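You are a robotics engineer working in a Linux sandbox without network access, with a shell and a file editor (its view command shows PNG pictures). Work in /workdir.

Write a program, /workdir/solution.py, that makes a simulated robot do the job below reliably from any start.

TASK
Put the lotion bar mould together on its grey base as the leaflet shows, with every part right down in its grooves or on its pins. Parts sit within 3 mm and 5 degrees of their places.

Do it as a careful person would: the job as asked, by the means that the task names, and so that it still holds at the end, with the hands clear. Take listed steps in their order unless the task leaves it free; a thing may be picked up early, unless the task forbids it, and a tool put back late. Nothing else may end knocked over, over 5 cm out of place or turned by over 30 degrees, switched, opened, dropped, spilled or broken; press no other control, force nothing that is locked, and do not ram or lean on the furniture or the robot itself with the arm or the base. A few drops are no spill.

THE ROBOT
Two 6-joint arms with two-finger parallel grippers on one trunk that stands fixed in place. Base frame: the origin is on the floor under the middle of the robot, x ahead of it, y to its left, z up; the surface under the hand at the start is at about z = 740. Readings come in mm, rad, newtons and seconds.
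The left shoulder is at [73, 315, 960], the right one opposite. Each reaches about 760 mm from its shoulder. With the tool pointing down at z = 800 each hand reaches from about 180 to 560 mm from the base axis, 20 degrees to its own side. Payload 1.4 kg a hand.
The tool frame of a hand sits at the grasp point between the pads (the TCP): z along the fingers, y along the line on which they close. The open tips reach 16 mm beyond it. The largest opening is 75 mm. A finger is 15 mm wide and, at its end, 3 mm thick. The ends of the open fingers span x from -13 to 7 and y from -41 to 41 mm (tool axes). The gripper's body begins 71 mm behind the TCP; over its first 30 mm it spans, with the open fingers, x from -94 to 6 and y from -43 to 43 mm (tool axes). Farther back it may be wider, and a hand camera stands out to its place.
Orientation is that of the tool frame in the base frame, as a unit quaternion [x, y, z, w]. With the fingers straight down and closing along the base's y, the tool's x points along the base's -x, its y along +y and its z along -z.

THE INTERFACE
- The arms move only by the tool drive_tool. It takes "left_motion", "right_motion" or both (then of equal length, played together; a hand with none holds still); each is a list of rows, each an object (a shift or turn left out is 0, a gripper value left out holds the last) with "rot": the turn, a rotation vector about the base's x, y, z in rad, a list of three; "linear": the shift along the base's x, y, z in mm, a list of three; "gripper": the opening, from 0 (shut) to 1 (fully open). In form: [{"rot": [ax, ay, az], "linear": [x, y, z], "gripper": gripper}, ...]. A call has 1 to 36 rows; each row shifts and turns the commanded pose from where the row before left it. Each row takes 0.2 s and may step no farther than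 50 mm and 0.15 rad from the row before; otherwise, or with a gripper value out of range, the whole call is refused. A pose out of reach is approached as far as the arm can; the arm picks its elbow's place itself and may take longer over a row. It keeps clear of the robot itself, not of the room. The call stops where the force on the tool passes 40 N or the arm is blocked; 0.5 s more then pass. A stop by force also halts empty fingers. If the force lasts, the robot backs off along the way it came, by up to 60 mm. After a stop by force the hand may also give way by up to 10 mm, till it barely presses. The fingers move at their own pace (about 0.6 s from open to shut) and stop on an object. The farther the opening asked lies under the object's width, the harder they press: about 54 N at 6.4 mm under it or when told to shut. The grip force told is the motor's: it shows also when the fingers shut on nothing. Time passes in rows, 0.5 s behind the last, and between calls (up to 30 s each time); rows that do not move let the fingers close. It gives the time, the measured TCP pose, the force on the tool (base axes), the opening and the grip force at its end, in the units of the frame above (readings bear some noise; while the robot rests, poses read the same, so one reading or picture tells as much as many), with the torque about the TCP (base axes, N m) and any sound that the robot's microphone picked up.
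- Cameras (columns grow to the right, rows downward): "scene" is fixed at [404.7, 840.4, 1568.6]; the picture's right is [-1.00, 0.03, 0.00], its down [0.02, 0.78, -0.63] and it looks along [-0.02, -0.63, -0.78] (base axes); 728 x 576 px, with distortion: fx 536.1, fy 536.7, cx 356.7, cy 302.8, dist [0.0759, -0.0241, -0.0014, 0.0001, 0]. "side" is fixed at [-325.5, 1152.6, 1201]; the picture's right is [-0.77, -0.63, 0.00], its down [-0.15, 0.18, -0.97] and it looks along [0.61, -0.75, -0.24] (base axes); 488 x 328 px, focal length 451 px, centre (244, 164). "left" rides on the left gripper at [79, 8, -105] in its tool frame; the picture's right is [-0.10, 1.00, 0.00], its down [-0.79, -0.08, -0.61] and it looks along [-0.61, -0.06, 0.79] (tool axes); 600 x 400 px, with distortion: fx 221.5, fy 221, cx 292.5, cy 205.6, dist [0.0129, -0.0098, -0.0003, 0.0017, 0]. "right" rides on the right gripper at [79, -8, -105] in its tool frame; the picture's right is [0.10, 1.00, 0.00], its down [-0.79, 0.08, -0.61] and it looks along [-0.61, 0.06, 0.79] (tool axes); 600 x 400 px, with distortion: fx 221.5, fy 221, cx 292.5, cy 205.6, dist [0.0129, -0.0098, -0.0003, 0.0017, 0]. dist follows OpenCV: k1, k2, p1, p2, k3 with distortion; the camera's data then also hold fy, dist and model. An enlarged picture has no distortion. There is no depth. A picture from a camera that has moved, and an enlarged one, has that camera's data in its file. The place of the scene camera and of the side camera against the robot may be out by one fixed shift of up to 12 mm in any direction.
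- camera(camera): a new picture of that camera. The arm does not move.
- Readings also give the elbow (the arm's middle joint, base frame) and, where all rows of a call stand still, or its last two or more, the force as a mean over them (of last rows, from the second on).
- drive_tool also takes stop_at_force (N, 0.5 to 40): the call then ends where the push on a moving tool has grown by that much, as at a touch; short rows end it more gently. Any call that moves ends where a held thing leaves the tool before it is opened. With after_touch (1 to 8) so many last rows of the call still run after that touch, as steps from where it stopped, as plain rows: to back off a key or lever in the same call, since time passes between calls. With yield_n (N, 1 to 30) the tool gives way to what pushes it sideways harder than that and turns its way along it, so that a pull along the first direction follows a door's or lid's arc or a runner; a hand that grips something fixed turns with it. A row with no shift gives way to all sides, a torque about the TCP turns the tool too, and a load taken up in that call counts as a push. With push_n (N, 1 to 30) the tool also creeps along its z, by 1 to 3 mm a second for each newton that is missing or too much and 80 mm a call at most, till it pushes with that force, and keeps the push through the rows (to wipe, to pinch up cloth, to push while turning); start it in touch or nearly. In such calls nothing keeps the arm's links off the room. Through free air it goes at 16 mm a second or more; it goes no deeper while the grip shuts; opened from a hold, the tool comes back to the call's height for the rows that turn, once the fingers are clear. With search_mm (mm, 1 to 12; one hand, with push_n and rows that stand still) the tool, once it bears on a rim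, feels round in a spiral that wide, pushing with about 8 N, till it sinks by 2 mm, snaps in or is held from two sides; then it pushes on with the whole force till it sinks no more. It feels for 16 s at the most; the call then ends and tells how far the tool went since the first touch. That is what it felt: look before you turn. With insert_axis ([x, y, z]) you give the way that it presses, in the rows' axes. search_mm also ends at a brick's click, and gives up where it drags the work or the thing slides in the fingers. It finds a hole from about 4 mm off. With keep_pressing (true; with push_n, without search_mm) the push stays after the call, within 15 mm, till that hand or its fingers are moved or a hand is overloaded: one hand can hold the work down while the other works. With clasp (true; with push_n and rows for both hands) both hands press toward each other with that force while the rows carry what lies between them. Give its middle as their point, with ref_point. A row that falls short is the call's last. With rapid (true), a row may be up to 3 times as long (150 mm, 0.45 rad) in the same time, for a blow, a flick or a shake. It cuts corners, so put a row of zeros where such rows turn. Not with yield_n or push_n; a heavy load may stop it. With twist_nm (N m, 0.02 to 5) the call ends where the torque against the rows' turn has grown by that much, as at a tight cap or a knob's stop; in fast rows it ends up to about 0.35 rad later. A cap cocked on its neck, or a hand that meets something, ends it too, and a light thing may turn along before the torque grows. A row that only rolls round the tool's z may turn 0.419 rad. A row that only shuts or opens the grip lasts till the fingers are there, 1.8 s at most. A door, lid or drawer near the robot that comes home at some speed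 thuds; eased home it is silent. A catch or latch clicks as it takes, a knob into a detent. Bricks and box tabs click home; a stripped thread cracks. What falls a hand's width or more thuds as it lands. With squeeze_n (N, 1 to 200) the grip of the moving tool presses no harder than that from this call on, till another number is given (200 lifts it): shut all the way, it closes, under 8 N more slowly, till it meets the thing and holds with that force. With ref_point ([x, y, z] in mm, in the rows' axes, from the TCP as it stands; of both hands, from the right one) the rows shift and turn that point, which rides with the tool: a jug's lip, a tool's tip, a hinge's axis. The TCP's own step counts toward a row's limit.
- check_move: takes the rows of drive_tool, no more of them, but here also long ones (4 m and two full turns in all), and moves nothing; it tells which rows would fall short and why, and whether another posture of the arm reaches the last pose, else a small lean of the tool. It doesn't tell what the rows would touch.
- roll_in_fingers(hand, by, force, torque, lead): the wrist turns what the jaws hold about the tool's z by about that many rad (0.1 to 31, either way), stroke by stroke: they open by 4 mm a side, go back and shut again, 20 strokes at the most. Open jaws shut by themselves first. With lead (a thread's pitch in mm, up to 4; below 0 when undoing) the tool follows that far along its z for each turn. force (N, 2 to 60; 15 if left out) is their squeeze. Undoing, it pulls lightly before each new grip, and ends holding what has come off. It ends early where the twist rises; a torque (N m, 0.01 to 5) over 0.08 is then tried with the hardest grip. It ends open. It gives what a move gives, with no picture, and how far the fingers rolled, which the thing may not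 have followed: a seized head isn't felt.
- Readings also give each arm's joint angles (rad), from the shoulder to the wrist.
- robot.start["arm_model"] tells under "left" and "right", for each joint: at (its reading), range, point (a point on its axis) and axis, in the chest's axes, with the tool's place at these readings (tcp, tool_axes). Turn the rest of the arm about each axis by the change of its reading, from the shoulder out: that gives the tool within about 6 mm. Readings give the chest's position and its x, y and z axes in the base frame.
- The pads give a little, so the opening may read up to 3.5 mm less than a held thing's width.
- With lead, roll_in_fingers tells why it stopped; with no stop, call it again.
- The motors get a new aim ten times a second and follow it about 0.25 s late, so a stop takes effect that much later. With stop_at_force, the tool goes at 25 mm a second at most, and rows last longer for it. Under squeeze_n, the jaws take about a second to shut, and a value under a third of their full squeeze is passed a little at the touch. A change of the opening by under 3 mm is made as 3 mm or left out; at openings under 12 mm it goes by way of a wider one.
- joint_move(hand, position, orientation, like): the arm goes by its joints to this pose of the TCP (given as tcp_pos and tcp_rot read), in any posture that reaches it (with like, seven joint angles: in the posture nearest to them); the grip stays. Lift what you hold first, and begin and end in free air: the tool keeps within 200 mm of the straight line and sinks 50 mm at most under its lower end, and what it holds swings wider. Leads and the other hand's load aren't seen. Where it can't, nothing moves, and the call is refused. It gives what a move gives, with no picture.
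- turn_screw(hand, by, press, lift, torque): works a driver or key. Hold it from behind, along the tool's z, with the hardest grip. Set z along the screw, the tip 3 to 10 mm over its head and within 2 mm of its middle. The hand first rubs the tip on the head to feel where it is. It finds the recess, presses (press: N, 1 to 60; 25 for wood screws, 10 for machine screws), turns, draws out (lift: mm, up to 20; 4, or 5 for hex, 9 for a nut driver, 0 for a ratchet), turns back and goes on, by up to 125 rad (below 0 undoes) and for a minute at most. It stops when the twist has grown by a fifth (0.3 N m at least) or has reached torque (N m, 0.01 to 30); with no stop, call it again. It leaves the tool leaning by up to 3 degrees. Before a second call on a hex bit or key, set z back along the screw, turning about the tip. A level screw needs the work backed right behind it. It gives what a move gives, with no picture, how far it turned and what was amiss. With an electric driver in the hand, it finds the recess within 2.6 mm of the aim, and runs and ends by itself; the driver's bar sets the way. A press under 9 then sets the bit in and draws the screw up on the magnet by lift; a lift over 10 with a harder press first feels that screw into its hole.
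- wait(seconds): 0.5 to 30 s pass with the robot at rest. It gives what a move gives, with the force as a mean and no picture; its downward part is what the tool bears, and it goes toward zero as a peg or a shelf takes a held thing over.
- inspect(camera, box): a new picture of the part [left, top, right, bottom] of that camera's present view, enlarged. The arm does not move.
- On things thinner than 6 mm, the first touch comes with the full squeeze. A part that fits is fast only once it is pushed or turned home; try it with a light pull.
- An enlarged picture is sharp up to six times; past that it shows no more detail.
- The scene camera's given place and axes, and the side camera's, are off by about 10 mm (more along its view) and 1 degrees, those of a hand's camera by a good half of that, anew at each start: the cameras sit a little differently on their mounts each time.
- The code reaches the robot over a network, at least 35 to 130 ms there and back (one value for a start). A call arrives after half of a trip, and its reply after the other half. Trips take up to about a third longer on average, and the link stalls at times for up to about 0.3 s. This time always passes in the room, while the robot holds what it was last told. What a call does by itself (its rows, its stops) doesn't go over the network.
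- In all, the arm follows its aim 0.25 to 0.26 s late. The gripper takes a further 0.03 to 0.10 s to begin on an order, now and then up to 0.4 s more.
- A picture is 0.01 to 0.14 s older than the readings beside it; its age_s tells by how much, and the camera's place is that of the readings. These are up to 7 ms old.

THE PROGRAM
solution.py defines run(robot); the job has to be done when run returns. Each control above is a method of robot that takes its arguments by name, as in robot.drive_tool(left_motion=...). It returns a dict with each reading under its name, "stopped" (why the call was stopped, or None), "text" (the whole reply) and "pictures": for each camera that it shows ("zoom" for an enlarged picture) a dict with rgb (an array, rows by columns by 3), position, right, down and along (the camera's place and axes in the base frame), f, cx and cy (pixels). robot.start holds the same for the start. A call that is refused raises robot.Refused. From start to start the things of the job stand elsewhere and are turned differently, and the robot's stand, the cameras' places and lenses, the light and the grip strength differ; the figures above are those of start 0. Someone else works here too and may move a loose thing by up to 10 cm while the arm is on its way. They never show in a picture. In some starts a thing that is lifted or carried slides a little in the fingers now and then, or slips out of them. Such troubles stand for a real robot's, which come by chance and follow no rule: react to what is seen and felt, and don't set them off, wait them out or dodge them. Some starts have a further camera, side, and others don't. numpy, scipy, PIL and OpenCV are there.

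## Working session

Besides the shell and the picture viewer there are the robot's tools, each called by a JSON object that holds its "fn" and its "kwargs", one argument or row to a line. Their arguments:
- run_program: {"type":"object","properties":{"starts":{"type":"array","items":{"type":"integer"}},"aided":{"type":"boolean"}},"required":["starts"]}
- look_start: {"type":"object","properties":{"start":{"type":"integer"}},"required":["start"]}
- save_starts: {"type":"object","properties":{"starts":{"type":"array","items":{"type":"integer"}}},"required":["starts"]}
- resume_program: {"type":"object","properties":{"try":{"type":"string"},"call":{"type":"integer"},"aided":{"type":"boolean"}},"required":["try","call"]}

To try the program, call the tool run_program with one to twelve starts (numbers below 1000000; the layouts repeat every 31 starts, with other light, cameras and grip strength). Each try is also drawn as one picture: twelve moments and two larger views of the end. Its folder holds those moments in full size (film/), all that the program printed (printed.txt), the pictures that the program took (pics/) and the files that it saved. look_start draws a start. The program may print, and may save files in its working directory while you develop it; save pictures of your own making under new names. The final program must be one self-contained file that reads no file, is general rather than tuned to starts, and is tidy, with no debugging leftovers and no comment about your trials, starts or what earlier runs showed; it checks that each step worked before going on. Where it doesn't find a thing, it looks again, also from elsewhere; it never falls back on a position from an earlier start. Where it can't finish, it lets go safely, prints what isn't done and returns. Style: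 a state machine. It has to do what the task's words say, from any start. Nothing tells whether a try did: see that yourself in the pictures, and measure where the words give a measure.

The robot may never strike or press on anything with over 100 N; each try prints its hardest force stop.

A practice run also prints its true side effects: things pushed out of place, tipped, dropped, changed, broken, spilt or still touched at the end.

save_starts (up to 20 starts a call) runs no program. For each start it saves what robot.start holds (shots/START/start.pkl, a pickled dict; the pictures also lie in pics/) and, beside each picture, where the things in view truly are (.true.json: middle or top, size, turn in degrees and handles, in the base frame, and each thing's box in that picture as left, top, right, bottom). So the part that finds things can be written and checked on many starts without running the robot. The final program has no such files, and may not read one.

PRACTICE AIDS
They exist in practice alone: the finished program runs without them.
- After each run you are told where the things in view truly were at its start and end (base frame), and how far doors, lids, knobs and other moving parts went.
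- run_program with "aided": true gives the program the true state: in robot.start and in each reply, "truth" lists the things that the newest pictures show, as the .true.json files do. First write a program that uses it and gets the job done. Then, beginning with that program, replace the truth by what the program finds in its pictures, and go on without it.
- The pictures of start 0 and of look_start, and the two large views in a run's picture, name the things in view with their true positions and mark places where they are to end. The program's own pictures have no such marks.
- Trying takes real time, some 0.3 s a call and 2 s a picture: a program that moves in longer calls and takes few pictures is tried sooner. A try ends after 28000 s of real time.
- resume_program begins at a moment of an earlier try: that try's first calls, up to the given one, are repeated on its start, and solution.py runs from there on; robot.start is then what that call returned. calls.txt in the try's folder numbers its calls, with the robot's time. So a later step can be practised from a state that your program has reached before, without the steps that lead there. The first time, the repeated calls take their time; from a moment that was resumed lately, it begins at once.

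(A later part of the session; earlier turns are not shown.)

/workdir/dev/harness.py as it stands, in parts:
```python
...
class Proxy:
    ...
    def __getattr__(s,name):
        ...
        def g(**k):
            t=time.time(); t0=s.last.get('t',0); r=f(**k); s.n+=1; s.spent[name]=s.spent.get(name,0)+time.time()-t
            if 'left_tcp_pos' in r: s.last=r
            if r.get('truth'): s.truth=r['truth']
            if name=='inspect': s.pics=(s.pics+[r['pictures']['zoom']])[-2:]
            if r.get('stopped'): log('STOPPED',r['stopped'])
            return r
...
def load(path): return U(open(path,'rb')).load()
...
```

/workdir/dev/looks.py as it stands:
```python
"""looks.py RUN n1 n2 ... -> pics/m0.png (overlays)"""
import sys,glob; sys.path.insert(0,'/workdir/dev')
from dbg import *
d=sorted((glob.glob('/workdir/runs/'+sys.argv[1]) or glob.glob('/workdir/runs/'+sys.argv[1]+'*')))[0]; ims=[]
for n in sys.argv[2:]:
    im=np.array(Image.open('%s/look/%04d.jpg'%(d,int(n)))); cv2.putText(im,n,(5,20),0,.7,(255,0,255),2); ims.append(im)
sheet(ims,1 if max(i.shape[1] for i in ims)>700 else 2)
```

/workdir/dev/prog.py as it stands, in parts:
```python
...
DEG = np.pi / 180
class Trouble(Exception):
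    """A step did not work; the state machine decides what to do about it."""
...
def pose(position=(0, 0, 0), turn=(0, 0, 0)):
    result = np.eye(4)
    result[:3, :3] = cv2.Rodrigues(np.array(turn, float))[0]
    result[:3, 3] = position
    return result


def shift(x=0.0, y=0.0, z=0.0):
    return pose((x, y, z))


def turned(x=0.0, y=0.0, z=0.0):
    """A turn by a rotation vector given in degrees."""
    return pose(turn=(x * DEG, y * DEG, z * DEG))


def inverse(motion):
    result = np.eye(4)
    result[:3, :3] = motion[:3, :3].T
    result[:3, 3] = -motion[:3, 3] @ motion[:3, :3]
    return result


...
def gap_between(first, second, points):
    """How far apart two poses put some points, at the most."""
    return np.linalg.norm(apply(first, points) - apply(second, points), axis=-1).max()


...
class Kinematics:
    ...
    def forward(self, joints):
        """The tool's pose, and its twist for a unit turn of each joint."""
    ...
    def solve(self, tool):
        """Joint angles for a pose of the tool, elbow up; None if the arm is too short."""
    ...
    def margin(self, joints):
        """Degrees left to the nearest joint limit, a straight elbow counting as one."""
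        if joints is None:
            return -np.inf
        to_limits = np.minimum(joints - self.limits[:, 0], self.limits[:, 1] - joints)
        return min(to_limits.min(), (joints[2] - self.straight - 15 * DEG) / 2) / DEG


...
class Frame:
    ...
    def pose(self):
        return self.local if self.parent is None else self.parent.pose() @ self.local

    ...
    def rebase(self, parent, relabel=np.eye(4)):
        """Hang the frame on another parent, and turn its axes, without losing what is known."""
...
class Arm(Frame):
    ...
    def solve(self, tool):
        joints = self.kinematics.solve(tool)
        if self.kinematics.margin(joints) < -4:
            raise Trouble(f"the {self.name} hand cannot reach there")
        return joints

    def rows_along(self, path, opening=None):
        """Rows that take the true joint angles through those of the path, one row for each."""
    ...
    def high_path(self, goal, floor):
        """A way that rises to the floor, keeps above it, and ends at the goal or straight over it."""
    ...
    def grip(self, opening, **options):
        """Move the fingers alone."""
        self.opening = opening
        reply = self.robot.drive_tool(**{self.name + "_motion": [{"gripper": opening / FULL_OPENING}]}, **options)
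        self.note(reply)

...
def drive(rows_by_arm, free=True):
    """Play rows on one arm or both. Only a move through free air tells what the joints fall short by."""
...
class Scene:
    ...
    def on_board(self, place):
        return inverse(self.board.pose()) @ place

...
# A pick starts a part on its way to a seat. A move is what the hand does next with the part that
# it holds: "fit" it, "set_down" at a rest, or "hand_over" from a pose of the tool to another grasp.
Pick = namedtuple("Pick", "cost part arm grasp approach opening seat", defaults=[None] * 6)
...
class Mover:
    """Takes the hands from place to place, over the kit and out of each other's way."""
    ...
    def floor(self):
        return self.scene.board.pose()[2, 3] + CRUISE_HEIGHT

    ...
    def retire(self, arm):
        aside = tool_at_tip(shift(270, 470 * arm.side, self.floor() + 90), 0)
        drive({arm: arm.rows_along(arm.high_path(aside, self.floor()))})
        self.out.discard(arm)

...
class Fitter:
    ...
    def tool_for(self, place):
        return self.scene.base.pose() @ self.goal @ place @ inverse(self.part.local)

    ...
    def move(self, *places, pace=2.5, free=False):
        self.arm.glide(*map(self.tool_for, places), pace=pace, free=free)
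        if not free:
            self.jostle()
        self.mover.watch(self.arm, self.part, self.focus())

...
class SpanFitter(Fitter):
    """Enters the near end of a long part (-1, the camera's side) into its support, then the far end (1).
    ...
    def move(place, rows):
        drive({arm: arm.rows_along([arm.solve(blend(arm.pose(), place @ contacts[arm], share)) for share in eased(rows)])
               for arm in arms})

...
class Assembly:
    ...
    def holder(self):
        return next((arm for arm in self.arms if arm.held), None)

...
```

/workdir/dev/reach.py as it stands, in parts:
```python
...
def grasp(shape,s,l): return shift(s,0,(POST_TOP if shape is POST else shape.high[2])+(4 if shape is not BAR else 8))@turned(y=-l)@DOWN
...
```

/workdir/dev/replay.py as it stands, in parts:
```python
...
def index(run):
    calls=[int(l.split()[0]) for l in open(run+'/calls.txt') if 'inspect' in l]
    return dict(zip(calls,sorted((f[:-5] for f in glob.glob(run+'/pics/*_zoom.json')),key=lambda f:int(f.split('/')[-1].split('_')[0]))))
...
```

```bash
cd /workdir/dev && cat > hook_slip.py <<'EOF'
# practice only: lets parts fall during their first carry, as a slip would
import random
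rng=random.Random(int(abs(RB.start['left_tcp_pos'][0]*1000))+H.CFG.get('seed',0)); S=A.scene
chance=H.CFG['slip']; done=set()
import prog
plain=getattr(prog.Mover,'_plain',None) or prog.Mover.travel; prog.Mover._plain=plain
def travel(self,goals,opening=None,staying=()):
    arm=A.holder()
    if arm and arm in goals and A.state in('fit','set_down') and S.parts.index(arm.held) not in done:
        part=arm.held; done.add(S.parts.index(part))
        if rng.random()<chance.get(part.shape.name.split()[-1],0):
            for other in self.out-{arm}: self.retire(other)
            path=arm.high_path(goals[arm],self.floor()); n=rng.randint(3,len(path)-1); path=path[:n+1]
            if rng.random()<H.CFG.get('roll',0):
                tool=arm.kinematics.forward(path[-1])[0]; mid=part.local@shift(*part.shape.middle)
                j=arm.kinematics.solve(shift(z=8)@tool@mid@turned(rng.choice((-28,28)))@inverse(mid))
                if arm.kinematics.margin(j)>0: path+=[path[-1]+(j-path[-1])*s for s in (.25,.5,.75,1,1,1)]
            rows=arm.rows_along(path); rows[-2]={**rows[-2],'gripper':(arm.grasp.width+6)/75}
            drive({arm:rows}); arm.grip(0); log('DROP',part.shape.name,n,len(path),vec(S.on_board(part.pose())))
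            raise Trouble('slipped')
    return plain(self,goals,opening,staying)
prog.Mover.travel=travel
EOF
echo '{"hook":"/workdir/dev/hook_slip.py","slip":{"wall":0.8},"roll":0.6,"stop":"choose","stop_at":8}' > cfg.json
```

```text
(no output)
```

{"fn": "run_program", "kwargs": {
  "starts": [0,2,5,9,13,14,21,22]
}}

```text
start 0: the program ran to its end; ended at 838 s after 599 calls; force stops 0; side effects: mould wall1 was dropped, not set down; mould wall0 was dropped, not set down; mould wall3 was dropped, not set down; picture: runs/030_start0/film.png
truly, at the start (base frame, mm): corner post middle [424.0, 472.0, 782.0], turned -90.0 degrees; corner post middle [424.0, 424.0, 782.0], turned -90.0 degrees; corner post middle [480.0, 472.0, 782.0], turned -90.0 degrees; corner post middle [480.0, 424.0, 782.0], turned -90.0 degrees; mould wall middle [452.0, 374.0, 770.0], turned 0.0 degrees; mould wall middle [535.0, 543.0, 767.0], turned -88.0 degrees; mould wall middle [452.0, 276.0, 770.0], turned 0.0 degrees; mould wall middle [499.0, 229.0, 770.0], turned -2.0 degrees; teal divider middle [452.0, -67.0, 770.0], turned 0.0 degrees; teal divider middle [452.0, -163.0, 770.0], turned 0.0 degrees; pink divider middle [452.0, -115.0, 770.0], turned 0.0 degrees; pink divider middle [452.0, -211.0, 770.0], turned 0.0 degrees; lock bar middle [452.0, -261.0, 762.0], turned 0.0 degrees; lock bar middle [452.0, -311.0, 762.0], turned 0.0 degrees
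truly, at the end (base frame, mm): corner post middle [317.0, 169.0, 790.0], turned -92.0 degrees; corner post middle [487.0, -9.0, 790.0], turned -92.0 degrees; corner post middle [491.0, 165.0, 790.0], turned -91.0 degrees; corner post middle [312.0, -5.0, 790.0], turned -92.0 degrees; mould wall middle [489.0, 78.0, 790.0], turned -92.0 degrees; mould wall middle [404.0, 167.0, 790.0], turned 179.0 degrees; mould wall middle [399.0, -7.0, 790.0], turned -2.0 degrees; mould wall middle [314.0, 83.0, 790.0], turned 89.0 degrees; teal divider middle [452.0, -67.0, 770.0], turned 0.0 degrees; teal divider middle [452.0, -163.0, 770.0], turned 0.0 degrees; pink divider middle [452.0, -115.0, 770.0], turned 0.0 degrees; pink divider middle [452.0, -211.0, 770.0], turned 0.0 degrees; lock bar middle [452.0, -261.0, 762.0], turned 0.0 degrees; lock bar middle [452.0, -311.0, 762.0], turned 0.0 degrees; mould base middle [402.0, 80.0, 759.0], turned -91.0 degrees; mould kit board middle [437.0, 80.0, 750.0], turned -90.0 degrees
Trouble in state fit: slipped
Trouble in state fit: slipped
Trouble in state fit: slipped
Trouble in state fit: slipped
calls 599 state choose seated 8 real 1174 {'inspect': 201, 'drive_tool': 571}

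start 2: the program ran to its end; ended at 684 s after 604 calls; force stops 0; side effects: none; picture: runs/030_start2/film.png
truly, at the start (base frame, mm): corner post middle [524.0, 372.0, 782.0], turned -90.0 degrees; corner post middle [524.0, 324.0, 782.0], turned -90.0 degrees; corner post middle [580.0, 372.0, 782.0], turned -90.0 degrees; corner post middle [580.0, 324.0, 782.0], turned -90.0 degrees; mould wall middle [552.0, 274.0, 770.0], turned 0.0 degrees; mould wall middle [533.0, 458.0, 761.0], turned -174.0 degrees; mould wall middle [552.0, 176.0, 770.0], turned 0.0 degrees; mould wall middle [532.0, 131.0, 770.0], turned -11.0 degrees; teal divider middle [552.0, -167.0, 770.0], turned 0.0 degrees; teal divider middle [552.0, -263.0, 770.0], turned 0.0 degrees; pink divider middle [552.0, -215.0, 770.0], turned 0.0 degrees; pink divider middle [552.0, -311.0, 770.0], turned 0.0 degrees; lock bar middle [552.0, -361.0, 762.0], turned 0.0 degrees; lock bar middle [552.0, -411.0, 762.0], turned 0.0 degrees
truly, at the end (base frame, mm): corner post middle [523.0, 70.0, 790.0], turned -90.0 degrees; corner post middle [521.0, -105.0, 790.0], turned -91.0 degrees; corner post middle [348.0, 71.0, 790.0], turned -90.0 degrees; corner post middle [347.0, -103.0, 790.0], turned -180.0 degrees; mould wall middle [436.0, 70.0, 790.0], turned 0.0 degrees; mould wall middle [522.0, -17.0, 790.0], turned 90.0 degrees; mould wall middle [347.0, -16.0, 790.0], turned 90.0 degrees; mould wall middle [435.0, -104.0, 790.0], turned -1.0 degrees; teal divider middle [552.0, -167.0, 770.0], turned 0.0 degrees; teal divider middle [552.0, -263.0, 770.0], turned 0.0 degrees; pink divider middle [552.0, -215.0, 770.0], turned 0.0 degrees; pink divider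 middle [552.0, -311.0, 770.0], turned 0.0 degrees; lock bar middle [552.0, -361.0, 762.0], turned 0.0 degrees; lock bar middle [552.0, -411.0, 762.0], turned 0.0 degrees; mould base middle [435.0, -17.0, 759.0], turned -90.0 degrees; mould kit board middle [537.0, -20.0, 750.0], turned -90.0 degrees
Trouble in state fit: slipped
Trouble in state fit: slipped
Trouble in state fit: slipped
Trouble in state fit: slipped
calls 604 state choose seated 8 real 901 {'inspect': 181, 'drive_tool': 474}

start 5: the program ran to its end; ended at 992 s after 716 calls; force stops 0; side effects: none; picture: runs/030_start5/film.png
truly, at the start (base frame, mm): corner post middle [524.0, 322.0, 782.0], turned -90.0 degrees; corner post middle [524.0, 274.0, 782.0], turned -90.0 degrees; corner post middle [580.0, 322.0, 782.0], turned -90.0 degrees; corner post middle [580.0, 274.0, 782.0], turned -90.0 degrees; mould wall middle [552.0, 224.0, 770.0], turned 0.0 degrees; mould wall middle [604.0, 180.0, 770.0], turned 172.0 degrees; mould wall middle [552.0, 126.0, 770.0], turned 0.0 degrees; mould wall middle [437.0, 77.0, 770.0], turned -178.0 degrees; teal divider middle [552.0, -217.0, 770.0], turned 0.0 degrees; teal divider middle [552.0, -313.0, 770.0], turned 0.0 degrees; pink divider middle [552.0, -265.0, 770.0], turned 0.0 degrees; pink divider middle [552.0, -361.0, 770.0], turned 0.0 degrees; lock bar middle [552.0, -411.0, 762.0], turned 0.0 degrees; lock bar middle [552.0, -461.0, 762.0], turned 0.0 degrees
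truly, at the end (base frame, mm): corner post middle [519.0, 18.0, 790.0], turned -90.0 degrees; corner post middle [518.0, -157.0, 790.0], turned -90.0 degrees; corner post middle [344.0, 18.0, 790.0], turned -90.0 degrees; corner post middle [344.0, -156.0, 790.0], turned 180.0 degrees; mould wall middle [519.0, -70.0, 790.0], turned -90.0 degrees; mould wall middle [431.0, -157.0, 790.0], turned 180.0 degrees; mould wall middle [432.0, 18.0, 790.0], turned -180.0 degrees; mould wall middle [343.0, -68.0, 790.0], turned -90.0 degrees; teal divider middle [552.0, -217.0, 770.0], turned 0.0 degrees; teal divider middle [552.0, -313.0, 770.0], turned 0.0 degrees; pink divider middle [552.0, -265.0, 770.0], turned 0.0 degrees; pink divider middle [552.0, -361.0, 770.0], turned 0.0 degrees; lock bar middle [552.0, -411.0, 762.0], turned 0.0 degrees; lock bar middle [552.0, -461.0, 762.0], turned 0.0 degrees; mould kit board middle [537.0, -70.0, 750.0], turned -90.0 degrees; mould base middle [431.0, -69.0, 759.0], turned -90.0 degrees
Trouble in state fit: slipped
Trouble in state fit: slipped
Trouble in state fit: slipped
Trouble in state hand_over: the move was stopped: stopped in row 6 (left hand): the held thing left the tool; the commanded pose is now the measured one
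Trouble in state fit: slipped
calls 716 state choose seated 8 real 1291 {'inspect': 235, 'drive_tool': 681}

start 9: the program ran to its end; ended at 663 s after 564 calls; force stops 0; side effects: none; picture: runs/030_start9/film.png
truly, at the start (base frame, mm): corner post middle [524.0, 372.0, 782.0], turned -90.0 degrees; corner post middle [524.0, 324.0, 782.0], turned -90.0 degrees; corner post middle [580.0, 372.0, 782.0], turned -90.0 degrees; corner post middle [580.0, 324.0, 782.0], turned -90.0 degrees; mould wall middle [552.0, 274.0, 770.0], turned 0.0 degrees; mould wall middle [540.0, 478.0, 761.0], turned 2.0 degrees; mould wall middle [552.0, 176.0, 770.0], turned 0.0 degrees; mould wall middle [552.0, 127.0, 770.0], turned 0.0 degrees; teal divider middle [552.0, -167.0, 770.0], turned 0.0 degrees; teal divider middle [552.0, -263.0, 770.0], turned 0.0 degrees; pink divider middle [552.0, -215.0, 770.0], turned 0.0 degrees; pink divider middle [552.0, -311.0, 770.0], turned 0.0 degrees; lock bar middle [552.0, -361.0, 762.0], turned 0.0 degrees; lock bar middle [552.0, -411.0, 762.0], turned 0.0 degrees
truly, at the end (base frame, mm): corner post middle [521.0, 67.0, 790.0], turned -90.0 degrees; corner post middle [521.0, -107.0, 790.0], turned -180.0 degrees; corner post middle [347.0, 67.0, 790.0], turned -90.0 degrees; corner post middle [347.0, -108.0, 790.0], turned 180.0 degrees; mould wall middle [347.0, -20.0, 790.0], turned -89.0 degrees; mould wall middle [434.0, 67.0, 790.0], turned 0.0 degrees; mould wall middle [435.0, -108.0, 790.0], turned 0.0 degrees; mould wall middle [521.0, -21.0, 790.0], turned -90.0 degrees; teal divider middle [552.0, -167.0, 770.0], turned 0.0 degrees; teal divider middle [552.0, -263.0,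 770.0], turned 0.0 degrees; pink divider middle [552.0, -215.0, 770.0], turned 0.0 degrees; pink divider middle [552.0, -311.0, 770.0], turned 0.0 degrees; lock bar middle [552.0, -361.0, 762.0], turned 0.0 degrees; lock bar middle [552.0, -411.0, 762.0], turned 0.0 degrees; mould base middle [434.0, -20.0, 759.0], turned -90.0 degrees; mould kit board middle [537.0, -20.0, 750.0], turned -90.0 degrees
Trouble in state fit: slipped
Trouble in state fit: slipped
Trouble in state fit: slipped
calls 564 state choose seated 8 real 881 {'inspect': 194, 'drive_tool': 485}

start 13: the program ran to its end; ended at 761 s after 626 calls; force stops 0; side effects: none; picture: runs/030_start13/film.png
truly, at the start (base frame, mm): corner post middle [474.0, 222.0, 782.0], turned -90.0 degrees; corner post middle [474.0, 174.0, 782.0], turned -90.0 degrees; corner post middle [530.0, 222.0, 782.0], turned -90.0 degrees; corner post middle [530.0, 174.0, 782.0], turned -90.0 degrees; mould wall middle [502.0, 124.0, 770.0], turned 0.0 degrees; mould wall middle [406.0, 51.0, 770.0], turned 11.0 degrees; mould wall middle [585.0, -45.0, 770.0], turned -179.0 degrees; mould wall middle [404.0, -16.0, 770.0], turned -3.0 degrees; teal divider middle [502.0, -317.0, 770.0], turned 0.0 degrees; teal divider middle [502.0, -413.0, 770.0], turned 0.0 degrees; pink divider middle [502.0, -365.0, 770.0], turned 0.0 degrees; pink divider middle [502.0, -461.0, 770.0], turned 0.0 degrees; lock bar middle [502.0, -511.0, 762.0], turned 0.0 degrees; lock bar middle [502.0, -561.0, 762.0], turned 0.0 degrees
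truly, at the end (base frame, mm): corner post middle [475.0, -258.0, 790.0], turned -89.0 degrees; corner post middle [301.0, -257.0, 790.0], turned -90.0 degrees; corner post middle [302.0, -83.0, 790.0], turned -90.0 degrees; corner post middle [476.0, -83.0, 790.0], turned -90.0 degrees; mould wall middle [475.0, -170.0, 790.0], turned 90.0 degrees; mould wall middle [301.0, -171.0, 790.0], turned 90.0 degrees; mould wall middle [388.0, -258.0, 790.0], turned 179.0 degrees; mould wall middle [388.0, -83.0, 790.0], turned 0.0 degrees; teal divider middle [502.0, -317.0, 770.0], turned 0.0 degrees; teal divider middle [502.0, -413.0, 770.0], turned 0.0 degrees; pink divider middle [502.0, -365.0, 770.0], turned 0.0 degrees; pink divider middle [502.0, -461.0, 770.0], turned 0.0 degrees; lock bar middle [502.0, -511.0, 762.0], turned 0.0 degrees; lock bar middle [502.0, -561.0, 762.0], turned 0.0 degrees; mould kit board middle [487.0, -170.0, 750.0], turned -90.0 degrees; mould base middle [389.0, -170.0, 759.0], turned -90.0 degrees
Trouble in state fit: slipped
Trouble in state fit: slipped
Trouble in state fit: slipped
Trouble in state fit: slipped
calls 626 state choose seated 8 real 1042 {'inspect': 182, 'drive_tool': 554}

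start 14: the program ran to its end; ended at 755 s after 610 calls; force stops 0; side effects: none; picture: runs/030_start14/film.png
truly, at the start (base frame, mm): corner post middle [424.0, 522.0, 782.0], turned -90.0 degrees; corner post middle [424.0, 474.0, 782.0], turned -90.0 degrees; corner post middle [480.0, 522.0, 782.0], turned -90.0 degrees; corner post middle [480.0, 474.0, 782.0], turned -90.0 degrees; mould wall middle [452.0, 424.0, 770.0], turned 0.0 degrees; mould wall middle [559.0, 522.0, 770.0], turned -117.0 degrees; mould wall middle [452.0, 326.0, 770.0], turned 0.0 degrees; mould wall middle [452.0, 277.0, 770.0], turned 0.0 degrees; teal divider middle [452.0, -17.0, 770.0], turned 0.0 degrees; teal divider middle [452.0, -113.0, 770.0], turned 0.0 degrees; pink divider middle [452.0, -65.0, 770.0], turned 0.0 degrees; pink divider middle [452.0, -161.0, 770.0], turned 0.0 degrees; lock bar middle [452.0, -211.0, 762.0], turned 0.0 degrees; lock bar middle [452.0, -261.0, 762.0], turned 0.0 degrees
truly, at the end (base frame, mm): corner post middle [303.0, 45.0, 790.0], turned -93.0 degrees; corner post middle [478.0, 37.0, 790.0], turned -93.0 degrees; corner post middle [486.0, 211.0, 790.0], turned -92.0 degrees; corner post middle [311.0, 218.0, 790.0], turned -93.0 degrees; mould wall middle [482.0, 124.0, 790.0], turned -93.0 degrees; mould wall middle [399.0, 214.0, 790.0], turned 177.0 degrees; mould wall middle [392.0, 41.0, 790.0], turned 177.0 degrees; mould wall middle [307.0, 131.0, 790.0], turned 88.0 degrees; teal divider middle [452.0, -17.0, 770.0], turned 0.0 degrees; teal divider middle [452.0, -113.0, 770.0], turned 0.0 degrees; pink divider middle [452.0, -65.0, 770.0], turned 0.0 degrees; pink divider middle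 [452.0, -161.0, 770.0], turned 0.0 degrees; lock bar middle [452.0, -211.0, 762.0], turned 0.0 degrees; lock bar middle [452.0, -261.0, 762.0], turned 0.0 degrees; mould base middle [395.0, 128.0, 759.0], turned -93.0 degrees; mould kit board middle [437.0, 130.0, 750.0], turned -90.0 degrees
Trouble in state fit: slipped
Trouble in state fit: slipped
Trouble in state fit: slipped
Trouble in state fit: slipped
calls 610 state choose seated 8 real 1226 {'inspect': 200, 'drive_tool': 579}

start 21: the program ran to its end; ended at 2179 s after 952 calls; force stops 0; side effects: mould wall3 on the floor; picture: runs/030_start21/film.png
truly, at the start (base frame, mm): corner post middle [474.0, 422.0, 782.0], turned -90.0 degrees; corner post middle [474.0, 374.0, 782.0], turned -90.0 degrees; corner post middle [530.0, 422.0, 782.0], turned -90.0 degrees; corner post middle [530.0, 374.0, 782.0], turned -90.0 degrees; mould wall middle [502.0, 324.0, 770.0], turned 0.0 degrees; mould wall middle [502.0, 275.0, 770.0], turned 0.0 degrees; mould wall middle [472.0, 233.0, 770.0], turned 0.0 degrees; mould wall middle [502.0, 177.0, 770.0], turned 0.0 degrees; teal divider middle [502.0, -117.0, 770.0], turned 0.0 degrees; teal divider middle [502.0, -213.0, 770.0], turned 0.0 degrees; pink divider middle [502.0, -165.0, 770.0], turned 0.0 degrees; pink divider middle [502.0, -261.0, 770.0], turned 0.0 degrees; lock bar middle [502.0, -311.0, 762.0], turned 0.0 degrees; lock bar middle [502.0, -361.0, 762.0], turned 0.0 degrees; mould base middle [502.0, 30.0, 759.0], turned -90.0 degrees; mould kit board middle [487.0, 30.0, 750.0], turned -90.0 degrees
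truly, at the end (base frame, mm): corner post middle [499.0, 106.0, 790.0], turned -94.0 degrees; corner post middle [489.0, -67.0, 790.0], turned -93.0 degrees; corner post middle [326.0, 116.0, 790.0], turned -93.0 degrees; corner post middle [316.0, -58.0, 790.0], turned -92.0 degrees; mould wall middle [502.0, 324.0, 770.0], turned 0.0 degrees; mould wall middle [502.0, 275.0, 770.0], turned 0.0 degrees; mould wall middle [472.0, 233.0, 770.0], turned 0.0 degrees; mould wall middle [189.0, 351.0, 8.0], turned -98.0 degrees; teal divider middle [502.0, -117.0, 770.0], turned 0.0 degrees; teal divider middle [502.0, -213.0, 770.0], turned 0.0 degrees; pink divider middle [502.0, -165.0, 770.0], turned 0.0 degrees; pink divider middle [502.0, -261.0, 770.0], turned 0.0 degrees; lock bar middle [502.0, -311.0, 762.0], turned 0.0 degrees; lock bar middle [502.0, -361.0, 762.0], turned 0.0 degrees; mould base middle [408.0, 24.0, 759.0], turned -93.0 degrees; mould kit board middle [487.0, 30.0, 750.0], turned -90.0 degrees
Trouble in state fit: slipped
Trouble in state fit: the right hand cannot reach there
Trouble in state fit: the right hand cannot reach there
Trouble in state fit: the wall does not go in
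Trouble in state release: the wall is not where it was
Trouble in state search: a wall is missing
Trouble in state search: a wall is missing
Trouble in state push_back: the right hand cannot reach there
Trouble in state push_back: the right hand cannot reach there
Trouble in state push_back: the right hand cannot reach there
Not done: 4 of 4 walls are not in place.
Not done: 2 of 2 teal dividers are not in place.
Not done: 2 of 2 pink dividers are not in place.
Not done: 2 of 2 lock bars are not in place.
calls 952 state None seated 4 real 2610 {'inspect': 257, 'drive_tool': 1831}

start 22: the program ran to its end; ended at 764 s after 634 calls; force stops 0; side effects: none; picture: runs/030_start22/film.png
truly, at the start (base frame, mm): corner post middle [524.0, 372.0, 782.0], turned -90.0 degrees; corner post middle [524.0, 324.0, 782.0], turned -90.0 degrees; corner post middle [580.0, 372.0, 782.0], turned -90.0 degrees; corner post middle [580.0, 324.0, 782.0], turned -90.0 degrees; mould wall middle [552.0, 274.0, 770.0], turned 0.0 degrees; mould wall middle [493.0, 211.0, 770.0], turned 177.0 degrees; mould wall middle [552.0, 176.0, 770.0], turned 0.0 degrees; mould wall middle [616.0, 140.0, 770.0], turned 179.0 degrees; teal divider middle [552.0, -167.0, 770.0], turned 0.0 degrees; teal divider middle [552.0, -263.0, 770.0], turned 0.0 degrees; pink divider middle [552.0, -215.0, 770.0], turned 0.0 degrees; pink divider middle [552.0, -311.0, 770.0], turned 0.0 degrees; lock bar middle [552.0, -361.0, 762.0], turned 0.0 degrees; lock bar middle [552.0, -411.0, 762.0], turned 0.0 degrees
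truly, at the end (base frame, mm): corner post middle [348.0, -108.0, 790.0], turned -179.0 degrees; corner post middle [522.0, -105.0, 790.0], turned -90.0 degrees; corner post middle [345.0, 67.0, 790.0], turned -89.0 degrees; corner post middle [520.0, 69.0, 790.0], turned -89.0 degrees; mould wall middle [347.0, -21.0, 790.0], turned -89.0 degrees; mould wall middle [521.0, -19.0, 790.0], turned 90.0 degrees; mould wall middle [435.0, -107.0, 790.0], turned 1.0 degrees; mould wall middle [433.0, 68.0, 790.0], turned 1.0 degrees; teal divider middle [552.0, -167.0, 770.0], turned 0.0 degrees; teal divider middle [552.0, -263.0, 770.0], turned 0.0 degrees; pink divider middle [552.0, -215.0, 770.0], turned 0.0 degrees; pink divider middle [552.0, -311.0, 770.0], turned 0.0 degrees; lock bar middle [552.0, -361.0, 762.0], turned 0.0 degrees; lock bar middle [552.0, -411.0, 762.0], turned 0.0 degrees; mould base middle [434.0, -19.0, 759.0], turned -89.0 degrees; mould kit board middle [537.0, -20.0, 750.0], turned -90.0 degrees
Trouble in state fit: slipped
Trouble in state fit: slipped
Trouble in state fit: slipped
Trouble in state fit: slipped
calls 634 state choose seated 8 real 1091 {'inspect': 185, 'drive_tool': 608}
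```

```bash
cd /workdir/dev && grep -E "STATE|PRINT|DROP|guess" ../runs/030_start21/log.txt | sed -E 's/ +/ /g' | awk '{n=substr($1,2,length($1)-2)+0} n>=225&&n<=620' | cut -c1-230 | head -60
```

```text
[234] STATE route t=246 real=363 
[234] STATE fit t=246 real=363 
[236] DROP wall 24 31 (-8.7 -3.5 111.6 | 21.8 -21.9 -88.7)
[236] PRINT Trouble in state fit: slipped
[236] STATE recover t=254 real=369 
[237] STATE survey t=255 real=369 
[246] STATE choose t=261 real=376 
[246] STATE search t=261 real=376 
[249] guess wall near [ -0. 245.] score 13.0 match 0.77 par 30 (-0.3 245.1 0.3 | -0.0 0.1 -0.0) mid [ -0. 245. 21.]
[252] guess wall near [ -0. 245.] score 15.8 match 0.79 par 59 (-0.3 245.2 0.3 | 0.3 -0.1 0.0) mid [ -0. 245. 21.]
[252] STATE choose t=277 real=403 
[252] STATE search t=277 real=403 
[255] guess wall near [-9. -3.] score 12.1 match 0.94 par 35 (5.0 9.3 8.8 | 68.0 71.9 71.5) mid [26. 10. 9.]
[258] guess wall near [-9. -3.] score 13.6 match 0.95 par 66 (5.0 9.2 8.7 | 67.9 71.8 71.6) mid [26. 10. 9.]
[258] STATE choose t=304 real=450 
[258] STATE pick t=304 real=490 left wall at (5.0 9.2 8.7 | 67.9 71.8 71.6) seat (-87.0 0.0 20.0 | 0.0 0.0 90.0) cost 75 approach (-39.6 20.2 21.0 | 36.3 105.4 105.4) open 50 depth 6
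[278] STATE route t=349 real=522 
[278] STATE hand_over t=349 real=524 (325.4 -70.9 901.4 | 139.3 37.3 80.4) cost 38
[298] STATE route t=375 real=551 
[298] STATE fit t=375 real=551 
[344] PRINT Trouble in state fit: the right hand cannot reach there
[344] STATE recover t=552 real=704 
[345] STATE survey t=553 real=705 
[355] STATE choose t=555 real=715 
[355] STATE route t=555 real=715 
[355] STATE fit t=555 real=715 
[432] PRINT Trouble in state fit: the right hand cannot reach there
[432] STATE recover t=824 real=936 
[433] STATE survey t=826 real=937 
[442] STATE choose t=827 real=944 
[442] STATE route t=827 real=944 
[442] STATE fit t=827 real=944 
[610] PRINT Trouble in state fit: the wall does not go in
[610] STATE recover t=1543 real=1532 
[611] STATE survey t=1544 real=1533 
[620] STATE choose t=1545 real=1540 
[620] STATE route t=1545 real=1540 
[620] STATE set_down t=1545 real=1540 (-40.0 -45.0 19.8 | 0.0 0.0 0.0) cost 22
```

```bash
cd /workdir/dev && for s in 0 2 5 9 13 14 22; do echo "== $s"; grep -E "STATE (pick|set_down|hand_over)|PRINT|DROP" ../runs/030_start$s/log.txt | sed -E 's/ +/ /g; s/t=[0-9]+ real=[0-9]+//' | awk '/DROP/{f=1;next} /slipped/{next} f&&/STATE pick/{print; f=0; next} /hand_over|PRINT|set_down/{print}' | sed -E 's/seat \([^)]*\)//; s/STATE //' | cut -c1-170; done
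```

```text
== 0
[259] pick  left wall at (37.0 185.9 8.1 | 90.1 0.4 0.4)  cost 53 approach (68.2 15.5 21.0 | -89.0 -15.7 15.7) open 56 depth 11
[272] hand_over  (331.5 -63.3 908.0 | -36.9 137.7 -41.8) cost 35
[352] pick  left wall at (-17.7 239.3 8.3 | 90.2 3.2 3.2)  cost 54 approach (1.8 13.3 21.0 | -90.0 -0.0 0.0) open 56 depth 11
[365] hand_over  (335.9 -59.3 906.4 | -40.5 151.2 -62.6) cost 39
[445] pick  left wall at (-6.0 242.7 8.3 | 5.0 124.6 125.2)  cost 64 approach (3.8 10.9 21.0 | 20.5 116.4 116.4) open 56 depth 15
[458] hand_over  (332.8 -61.1 906.1 | 131.2 35.2 14.6) cost 49
[553] pick  left wall at (77.6 244.9 0.4 | -0.6 0.0 46.6)  cost 0 approach (-15.6 0.0 38.0 | 0.0 -12.0 0.0) open 30 depth 20
== 2
[81] set_down  (-40.0 0.0 19.8 | -0.0 -0.0 -45.0) cost 24
[302] pick  left wall at (-32.6 466.1 -9.1 | 0.2 -1.3 -168.0)  cost 18 approach (64.2 -0.0 36.9 | 45.1 -0.0 174.3) open 30 depth 20
[385] pick  right wall at (-93.5 -49.6 44.6 | 26.7 -1.4 -174.2)  cost 13 approach (-1.8 0.0 35.8 | 0.0 -0.0 180.0) open 30 depth 22
[469] pick  left wall at (-34.1 156.5 0.2 | -0.1 0.4 170.3)  cost 7 approach (46.2 -0.0 36.9 | 45.1 -0.0 174.3) open 30 depth 20
[555] pick  left wall at (-62.5 167.9 0.4 | -0.1 0.0 -1.1)  cost 0 approach (-15.6 0.0 38.0 | 0.0 -12.0 0.0) open 30 depth 20
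== 5
[68] set_down  (-40.0 45.0 19.8 | 0.0 0.0 0.0) cost 22
[356] pick  left wall at (-100.8 110.0 27.1 | 60.6 72.5 56.5)  cost 53 approach (46.2 8.7 21.0 | 0.0 -127.3 -127.3) open 56 depth 15
[372] hand_over  (332.8 -61.1 907.1 | 131.2 35.2 14.6) cost 38
[458] pick  left wall at (42.0 253.4 0.4 | -0.0 -0.2 -8.2)  cost 29 approach (-64.2 0.0 36.9 | 0.0 -29.0 0.0) open 24 depth 20
[538] pick  left wall at (-10.5 217.5 8.3 | 10.7 122.0 122.0)  cost 55 approach (3.8 10.9 21.0 | 20.5 116.4 116.4) open 56 depth 15
[551] hand_over  (332.8 -61.1 906.7 | 131.2 35.2 14.6) cost 40
[552] PRINT Trouble in state hand_over: the move was stopped: stopped in row 6 (left hand): the held thing left the tool; the commanded pose is now the measured one
[581] hand_over  (348.1 -59.2 904.1 | 77.9 135.0 -90.0) cost 39
[661] pick  left wall at (-19.8 292.0 0.5 | 0.2 -0.1 -4.7)  cost 21 approach (-64.2 0.0 36.9 | 0.0 -29.0 0.0) open 30 depth 20
== 9
[68] set_down  (-40.0 0.0 19.8 | -0.0 0.0 -90.0) cost 24
[329] pick  left wall at (-11.8 184.6 0.4 | 0.1 0.3 -179.2)  cost 8 approach (46.2 -0.0 36.9 | 45.1 -0.0 174.3) open 30 depth 20
[409] pick  left wall at (-97.5 146.4 8.0 | 18.2 117.5 117.9)  cost 54 approach (46.2 13.3 21.0 | 0.0 -127.3 -127.3) open 56 depth 11
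[422] hand_over  (332.8 -61.1 904.1 | 131.2 35.2 14.6) cost 38
[503] pick  left wall at (-22.0 326.0 17.2 | 9.4 122.2 123.2)  cost 57 approach (1.0 10.1 21.0 | 10.7 122.0 122.0) open 56 depth 15
[516] hand_over  (331.5 -63.3 904.1 | -36.9 137.7 -41.8) cost 41
== 13
[65] set_down  (-40.0 45.0 19.8 | 0.0 -0.0 -45.0) cost 27
[170] set_down  (-40.0 45.0 19.8 | 0.0 0.0 -45.0) cost 27
[294] pick  right wall at (-105.8 146.4 0.3 | 0.1 -0.1 -2.1)  cost 0 approach (-15.6 0.0 38.0 | 0.0 -12.0 0.0) open 30 depth 20
[371] pick  right wall at (-161.9 21.2 44.1 | 20.4 -7.2 74.4)  cost 14 approach (1.8 0.0 35.8 | 0.0 0.0 0.0) open 30 depth 22
[445] pick  right wall at (78.5 65.1 8.4 | 90.4 0.6 0.7)  cost 94 approach (-51.8 15.5 21.0 | -89.0 -15.7 15.7) open 56 depth 11
[461] set_down  (12.6 191.3 7.9 | 90.0 0.1 0.2) cost 77
[494] hand_over  (331.5 -63.3 906.8 | -36.9 137.7 -41.8) cost 40
[580] pick  right wall at (-24.0 9.4 42.6 | 22.6 -2.4 85.0)  cost 17 approach (-7.2 0.0 36.8 | 31.3 -0.0 -177.3) open 30 depth 22
== 14
[249] pick  left wall at (6.8 18.5 28.3 | 37.0 104.1 104.9)  cost 53 approach (-11.0 10.1 21.0 | 10.7 122.0 122.0) open 56 depth 15
[262] hand_over  (331.5 -63.3 911.3 | -36.9 137.7 -41.8) cost 38
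[348] pick  left wall at (76.8 109.5 7.9 | 56.0 85.7 86.7)  cost 56 approach (15.8 15.5 21.0 | 20.5 116.4 116.4) open 56 depth 11
[361] hand_over  (332.8 -61.1 909.9 | 131.2 35.2 14.6) cost 38
[450] pick  left wall at (-3.9 292.6 42.2 | -179.8 0.2 0.1)  cost 0 approach (-15.6 -0.0 4.0 | 179.0 0.0 -18.8) open 30 depth 20
[536] pick  left wall at (-60.6 88.8 41.2 | 7.4 15.0 -0.4)  cost 14 approach (-1.0 0.0 37.2 | 0.0 -10.0 0.0) open 30 depth 22
== 22
[62] set_down  (-40.0 0.0 19.8 | 0.0 0.0 -45.0) cost 24
[280] pick  left wall at (-72.4 234.1 42.2 | 5.1 179.9 0.3)  cost 13 approach (64.2 -0.0 5.1 | 0.0 151.0 0.0) open 30 depth 20
[375] pick  left wall at (-12.9 188.5 0.1 | 0.3 -0.1 7.1)  cost 8 approach (-46.2 0.0 36.9 | 0.0 -29.0 0.0) open 30 depth 20
[458] pick  left wall at (-6.6 286.0 8.3 | -0.2 111.8 141.0)  cost 52 approach (49.0 14.6 21.0 | 10.7 122.0 122.0) open 56 depth 11
[474] hand_over  (332.8 -61.1 906.0 | 131.2 35.2 14.6) cost 35
[561] pick  left wall at (-64.8 132.7 8.8 | 0.5 -127.7 -126.4)  cost 56 approach (3.8 10.9 21.0 | 20.5 116.4 116.4) open 56 depth 15
[574] hand_over  (332.8 -61.1 906.1 | 131.2 35.2 14.6) cost 41
```

```bash
cd /workdir/dev && awk '{n=substr($1,2,length($1)-2)+0} n>=258&&n<=346' ../runs/030_start21/log.txt | sed -E 's/ +/ /g' | cut -c1-190 | head -50; python3 looks.py 030_start21 275 281 296 301
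```

```text
[258] look l be0.84/287 bd0.86/400 ct0.72/115 ct0.70/143 wl0.79/180 wl0.91/80 wl0.90/61 tr0.93/187 pr0.84/78 tr0.91/29 pr0.75/17 lr0.93/21 lr0.83/25 tip [ 40.1 -4.8 139.7] w75.0
[258] guess wall near [-9. -3.] score 13.6 match 0.95 par 66 (5.0 9.2 8.7 | 67.9 71.8 71.6) mid [26. 10. 9.]
[258] STATE choose t=304 real=450 
[258] STATE pick t=304 real=490 left wall at (5.0 9.2 8.7 | 67.9 71.8 71.6) seat (-87.0 0.0 20.0 | 0.0 0.0 90.0) cost 75 approach (-39.6 20.2 21.0 | 36.3 105.4 105.4) open 50 depth 6
[261] look l be0.88/386 bd0.76/139 ct0.71/38 ct0.77/44 wl0.92/272 tr1.00/60 tip [134.1 -32.9 95.7] w50.0
[264] look l be0.97/395 bd0.83/117 ct0.62/13 ct0.74/66 ct0.70/169 wl0.82/418 tr0.95/43 pr0.90/28 tip [136.4 -32.5 33.5] w50.0
[267] look l be0.98/407 bd0.82/123 ct0.73/14 ct0.71/72 ct0.65/156 wl0.83/419 tr0.96/50 pr0.62/31 tip [137.3 -33.3 33.3] w50.0
[270] look l be0.98/405 bd0.79/124 ct0.77/15 ct0.71/78 ct0.85/165 wl0.82/422 tr0.90/68 pr0.79/23 tip [137.3 -33.4 32.3] w50.0
[273] look l be0.91/293 bd0.42/130 ct0.70/49 ct0.75/267 wl0.92/432 tr0.90/52 pr0.45/10 tip [134.7 -32.1 14.5] w50.0
[277] look l be0.87/363 bd0.35/117 ct0.67/71 ct0.88/190 wl0.93/412 tr0.85/45 pr0.37/11 tip [137. -33.9 12.8] w41.4
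[278] STATE route t=349 real=522 
[278] STATE hand_over t=349 real=524 (325.4 -70.9 901.4 | 139.3 37.3 80.4) cost 38
[281] look l be0.94/119 bd0.77/171 ct0.82/138 ct0.86/101 wl0.87/414 wl0.85/99 pr0.94/82 tr0.94/71 pr0.95/17 lr0.91/35 lr0.97/44 tip [-52.7 -99.3 140.1] w41.4
[284] look r be1.00/123 bd0.97/174 ct0.78/27 ct0.72/46 ct0.82/19 wl0.91/270 wl0.88/175 wl0.96/81 wl0.94/39 tip [ -45. -118.3 248.9] w34.0
[287] look r be0.97/122 bd0.98/188 ct0.85/28 ct0.76/45 wl0.92/317 wl0.89/178 wl0.96/98 wl0.91/48 tip [-56.3 -94.9 221.6] w34.0
[290] look r be0.99/130 bd0.97/177 ct0.90/11 ct0.84/60 wl0.85/291 wl0.86/170 wl0.93/81 wl0.94/41 tip [-62.6 -72.3 198.7] w34.0
[293] look r be0.99/133 bd0.97/169 ct0.75/11 ct0.73/62 wl0.80/297 wl0.95/170 wl0.96/83 wl0.95/38 tip [-62.4 -72.6 196.9] w34.0
[298] look r be0.97/140 bd0.98/162 ct0.82/75 ct0.81/16 ct0.80/63 wl0.85/317 wl0.91/170 wl0.95/81 wl0.93/38 tip [-62.2 -72.7 197.1] w15.5
[298] STATE route t=375 real=551 
[298] STATE fit t=375 real=551 
[302] look r be0.95/58 bd0.94/155 ct0.80/42 wl0.92/181 wl0.84/133 wl0.88/96 wl0.96/83 tip [-18.1 -59. 211. ] w15.5
[307] look r be1.00/45 bd0.94/72 ct0.77/107 wl0.73/180 wl0.88/127 wl0.98/37 wl0.96/27 tip [-16.8 -56.1 210.7] w15.5
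[307] move to (1.0 -0.0 53.5 | 0.0 -4.9 0.0) got (-42.5 -74.2 169.4 | 74.3 -10.0 -119.4) hand (-19.4 -0.1 36.5 | -0.3 -24.0 -0.1) m0.73/180 Fz 2.0 bite -60.2 -145.1
[312] look r be0.95/42 bd0.95/117 ct0.81/107 wl0.77/158 wl0.84/106 wl0.97/29 wl0.92/29 tip [-15.6 -51.3 210.3] w15.5
[312] move to (1.0 -0.0 53.5 | 0.0 -4.9 0.0) got (-37.5 -74.7 168.9 | 72.5 -7.6 -115.7) hand (-19.4 -0.0 36.5 | -0.4 -24.0 0.1) m0.77/158 Fz 2.9 bite -61.7 -136.7
[317] look r be0.86/83 bd0.73/112 ct0.81/101 ct0.08/18 wl0.59/203 wl0.85/121 wl0.99/36 wl0.88/30 tip [-18.2 -71.4 196.3] w15.3
[317] move to (1.0 -0.0 53.5 | 0.0 -4.9 0.0) got (-59.5 -71.5 153.8 | 75.4 -4.7 -128.9) hand (-19.4 -0.1 36.4 | -0.5 -24.2 0.1) m0.59/203 Fz 2.1 bite -51.6 -170.6
[322] look r be0.74/91 bd0.76/84 ct0.77/92 ct0.09/62 wl0.82/260 wl0.86/140 wl0.96/35 wl0.98/27 tip [ -2.4 -51.9 196.7] w15.3
[322] move to (1.0 -0.0 53.5 | 0.0 -4.9 0.0) got (-40.1 -87.3 154.3 | 76.3 -4.7 -130.9) hand (-19.4 -0.2 36.2 | -0.4 -24.9 0.8) m0.82/260 Fz 1.3 bite -72.4 -152.7
[331] look r be0.66/98 bd0.87/85 ct0.74/83 ct0.02/118 wl0.79/254 wl0.84/155 wl0.98/36 wl0.93/30 tip [ 4.4 -25.6 185.5] w15.3
[331] move to (1.0 -0.0 43.5 | 0.0 -4.9 0.0) got (-14.2 -94.6 143.1 | 73.9 -5.9 -130.0) hand (-19.4 -0.2 36.2 | -0.4 -24.9 0.8) m0.79/254 Fz -1.6 bite -98.7 -127.2
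[340] look r bd0.87/136 wl0.86/59 wl0.86/101 wl0.97/82 wl0.94/81 tip [-41.8 16.1 254.9] w15.5
[340] move to (1.0 -0.0 43.5 | 0.0 -4.9 0.0) got (33.1 -44.2 215.5 | 91.4 0.8 -117.9) hand (-19.2 -0.2 36.8 | -0.3 -24.0 1.3) m0.86/59 Fz 9.0 bite -125.6 -59.5
[344] look r be0.87/90 bd0.95/165 ct0.75/66 ct0.85/15 wl0.83/239 wl0.90/162 wl0.95/110 wl0.96/115 tip [ -9. 27.5 223.7] w15.5
[344] move to (33.1 -44.2 121.3 | 91.4 0.8 -117.9) got (39.7 -67.2 179.6 | 89.3 33.4 -132.0) hand (-22.6 -0.1 38.4 | 0.1 -23.9 1.0) m0.83/239 Fz -0.3 bite -149.1 -69.9
[344] move to (1.1 -0.0 53.5 | 0.0 -4.9 0.0) got (39.7 -67.2 179.6 | 89.3 33.4 -132.0) hand (-22.6 -0.1 38.4 | 0.1 -23.9 1.0) m0.83/239 Fz -0.3 bite -149.1 -69.9
[344] PRINT Trouble in state fit: the right hand cannot reach there
[344] STATE recover t=552 real=704 
[345] STATE survey t=553 real=705 Traceback (most recent call last):
  File "/workdir/dev/looks.py", line 6, in <module>
    im=np.array(Image.open('%s/look/%04d.jpg'%(d,int(n)))); cv2.putText(im,n,(5,20),0,.7,(255,0,255),2); ims.append(im)
                ~~~~~~~~~~^^^^^^^^^^^^^^^^^^^^^^^^^^^^^^^
    fp = builtins.open(filename, "rb")
FileNotFoundError: [Errno 2] No such file or directory: '/workdir/runs/030_start21/look/0275.jpg'
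```

```bash
cd /workdir/dev && cat > /tmp/t4.py <<'EOF'
import sys; sys.path.insert(0,'/workdir/dev')
from replay import *
class R: Refused=KeyError
harness.RB=R
for f in ['0278_hand_over','0298_fit','0344_recover','0355_fit']:
    A=harness.load('/workdir/runs/030_start21/ck/%s.pkl'%f)
    for arm in A.arms:
        print(f,arm.name,'joints',arm.joints/DEG,'ik',arm.kinematics.solve(arm.reading)/DEG, 'aimed gap',gap_between(arm.aimed,arm.reading,np.zeros((1,3))),arm.shortfall/DEG)
print(arm.kinematics.limits.T/DEG)
A=harness.load('/workdir/runs/030_start21/ck/0298_fit.pkl'); arm=A.holder(); arm.held.rebase(arm,A.move.relabel)
F=SpanFitter(A.mover,arm,A.move.goal)
path=arm.high_path(F.tool_for(np.eye(4)),A.mover.floor())
print(np.array(path)[::3]/DEG)
EOF
python3 /tmp/t4.py; sed -n '296,303p' ../runs/030_start21/calls.txt | cut -c1-200; python3 looks.py 030_start21 281 298 302 322
```

```text
0278_hand_over left joints [ 27.67  61.88  57.7   38.27  58.9  -58.33] ik [ 27.7   62.09  57.38  38.54  58.89 -58.45] aimed gap 8.645538239348923 [-0.09  0.3  -0.25 -0.07 -0.15 -0.24]
0278_hand_over right joints [-71.62   6.19  99.29  73.68  92.19 -36.1 ] ik [-71.57   6.23  99.25  73.61  92.23 -36.04] aimed gap 1.2275520156113093 [ 0.05  0.06  0.16 -0.16 -0.1   0.08]
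0298_fit left joints [ 82.28  32.6  101.81  29.39 150.11 -81.88] ik [ 82.3   32.6  101.78  29.36 150.06 -81.92] aimed gap 3.5556716177725516 [-0.06 -0.22  0.41 -0.76  0.28 -0.41]
0298_fit right joints [ 20.68  15.13 108.29  50.82  51.91  89.5 ] ik [ 20.65  15.04 108.35  50.8   51.95  89.44] aimed gap 2.3576431952883508 [ 0.09 -0.01  0.11 -0.27 -0.07 -0.03]
0344_recover left joints [ 64.69  28.82 102.39  37.13 136.08 -75.  ] ik [ 64.72  28.83 102.41  37.07 136.05 -75.1 ] aimed gap 479.30460436021383 [-54.42 -12.16   0.09  17.31 -24.44  20.02]
0344_recover right joints [28.42 50.82 50.31 85.71 44.81 87.78] ik [28.4  50.85 50.17 85.93 44.8  87.75] aimed gap 332.1518160578911 [  50.54    4.49   13.93  -27.83   31.48 -219.18]
0355_fit left joints [ 65.2   42.91  77.52  64.69 145.3  -54.6 ] ik [ 65.21  42.88  77.49  64.63 145.27 -54.67] aimed gap 626.9773640591043 [-155.13  -39.96   16.4    24.2   -63.66   32.2 ]
0355_fit right joints [28.19 50.82 49.1  87.38 46.93 88.81] ik [28.19 50.91 48.96 87.51 46.86 88.7 ] aimed gap 592.1999766007523 [  21.83   -8.57   28.63  -32.1    44.34 -254.94]
[[-148.  -88.    2.  -88.    2. -118.]
 [ 173.  118.  175.   88.  178.  118.]]
[[ 18.81  14.96 109.13  52.14  50.1   90.82]
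 [ 20.25  15.22 108.83  51.46  51.28  84.6 ]
 [ 23.08  15.45 107.68  51.02  53.6   72.41]
 [ 26.9   15.96 106.51  49.81  56.74  55.94]
 [ 31.32  16.78 105.61  47.75  60.36  36.9 ]
 [ 35.93  17.78 104.99  45.12  64.14  17.02]
 [ 40.34  18.79 104.48  42.46  67.76  -2.02]
 [ 44.16  19.63 103.98  40.26  70.9  -18.49]
 [ 46.99  20.21 103.52  38.77  73.22 -30.69]
 [ 48.43  20.49 103.24  38.06  74.4  -36.91]]
296 374.8 s drive_tool
297 374.9 s inspect
298 375.0 s inspect
299 377.5 s drive_tool
300 379.6 s drive_tool
301 379.7 s inspect
302 379.8 s inspect
303 381.0 s drive_tool
```

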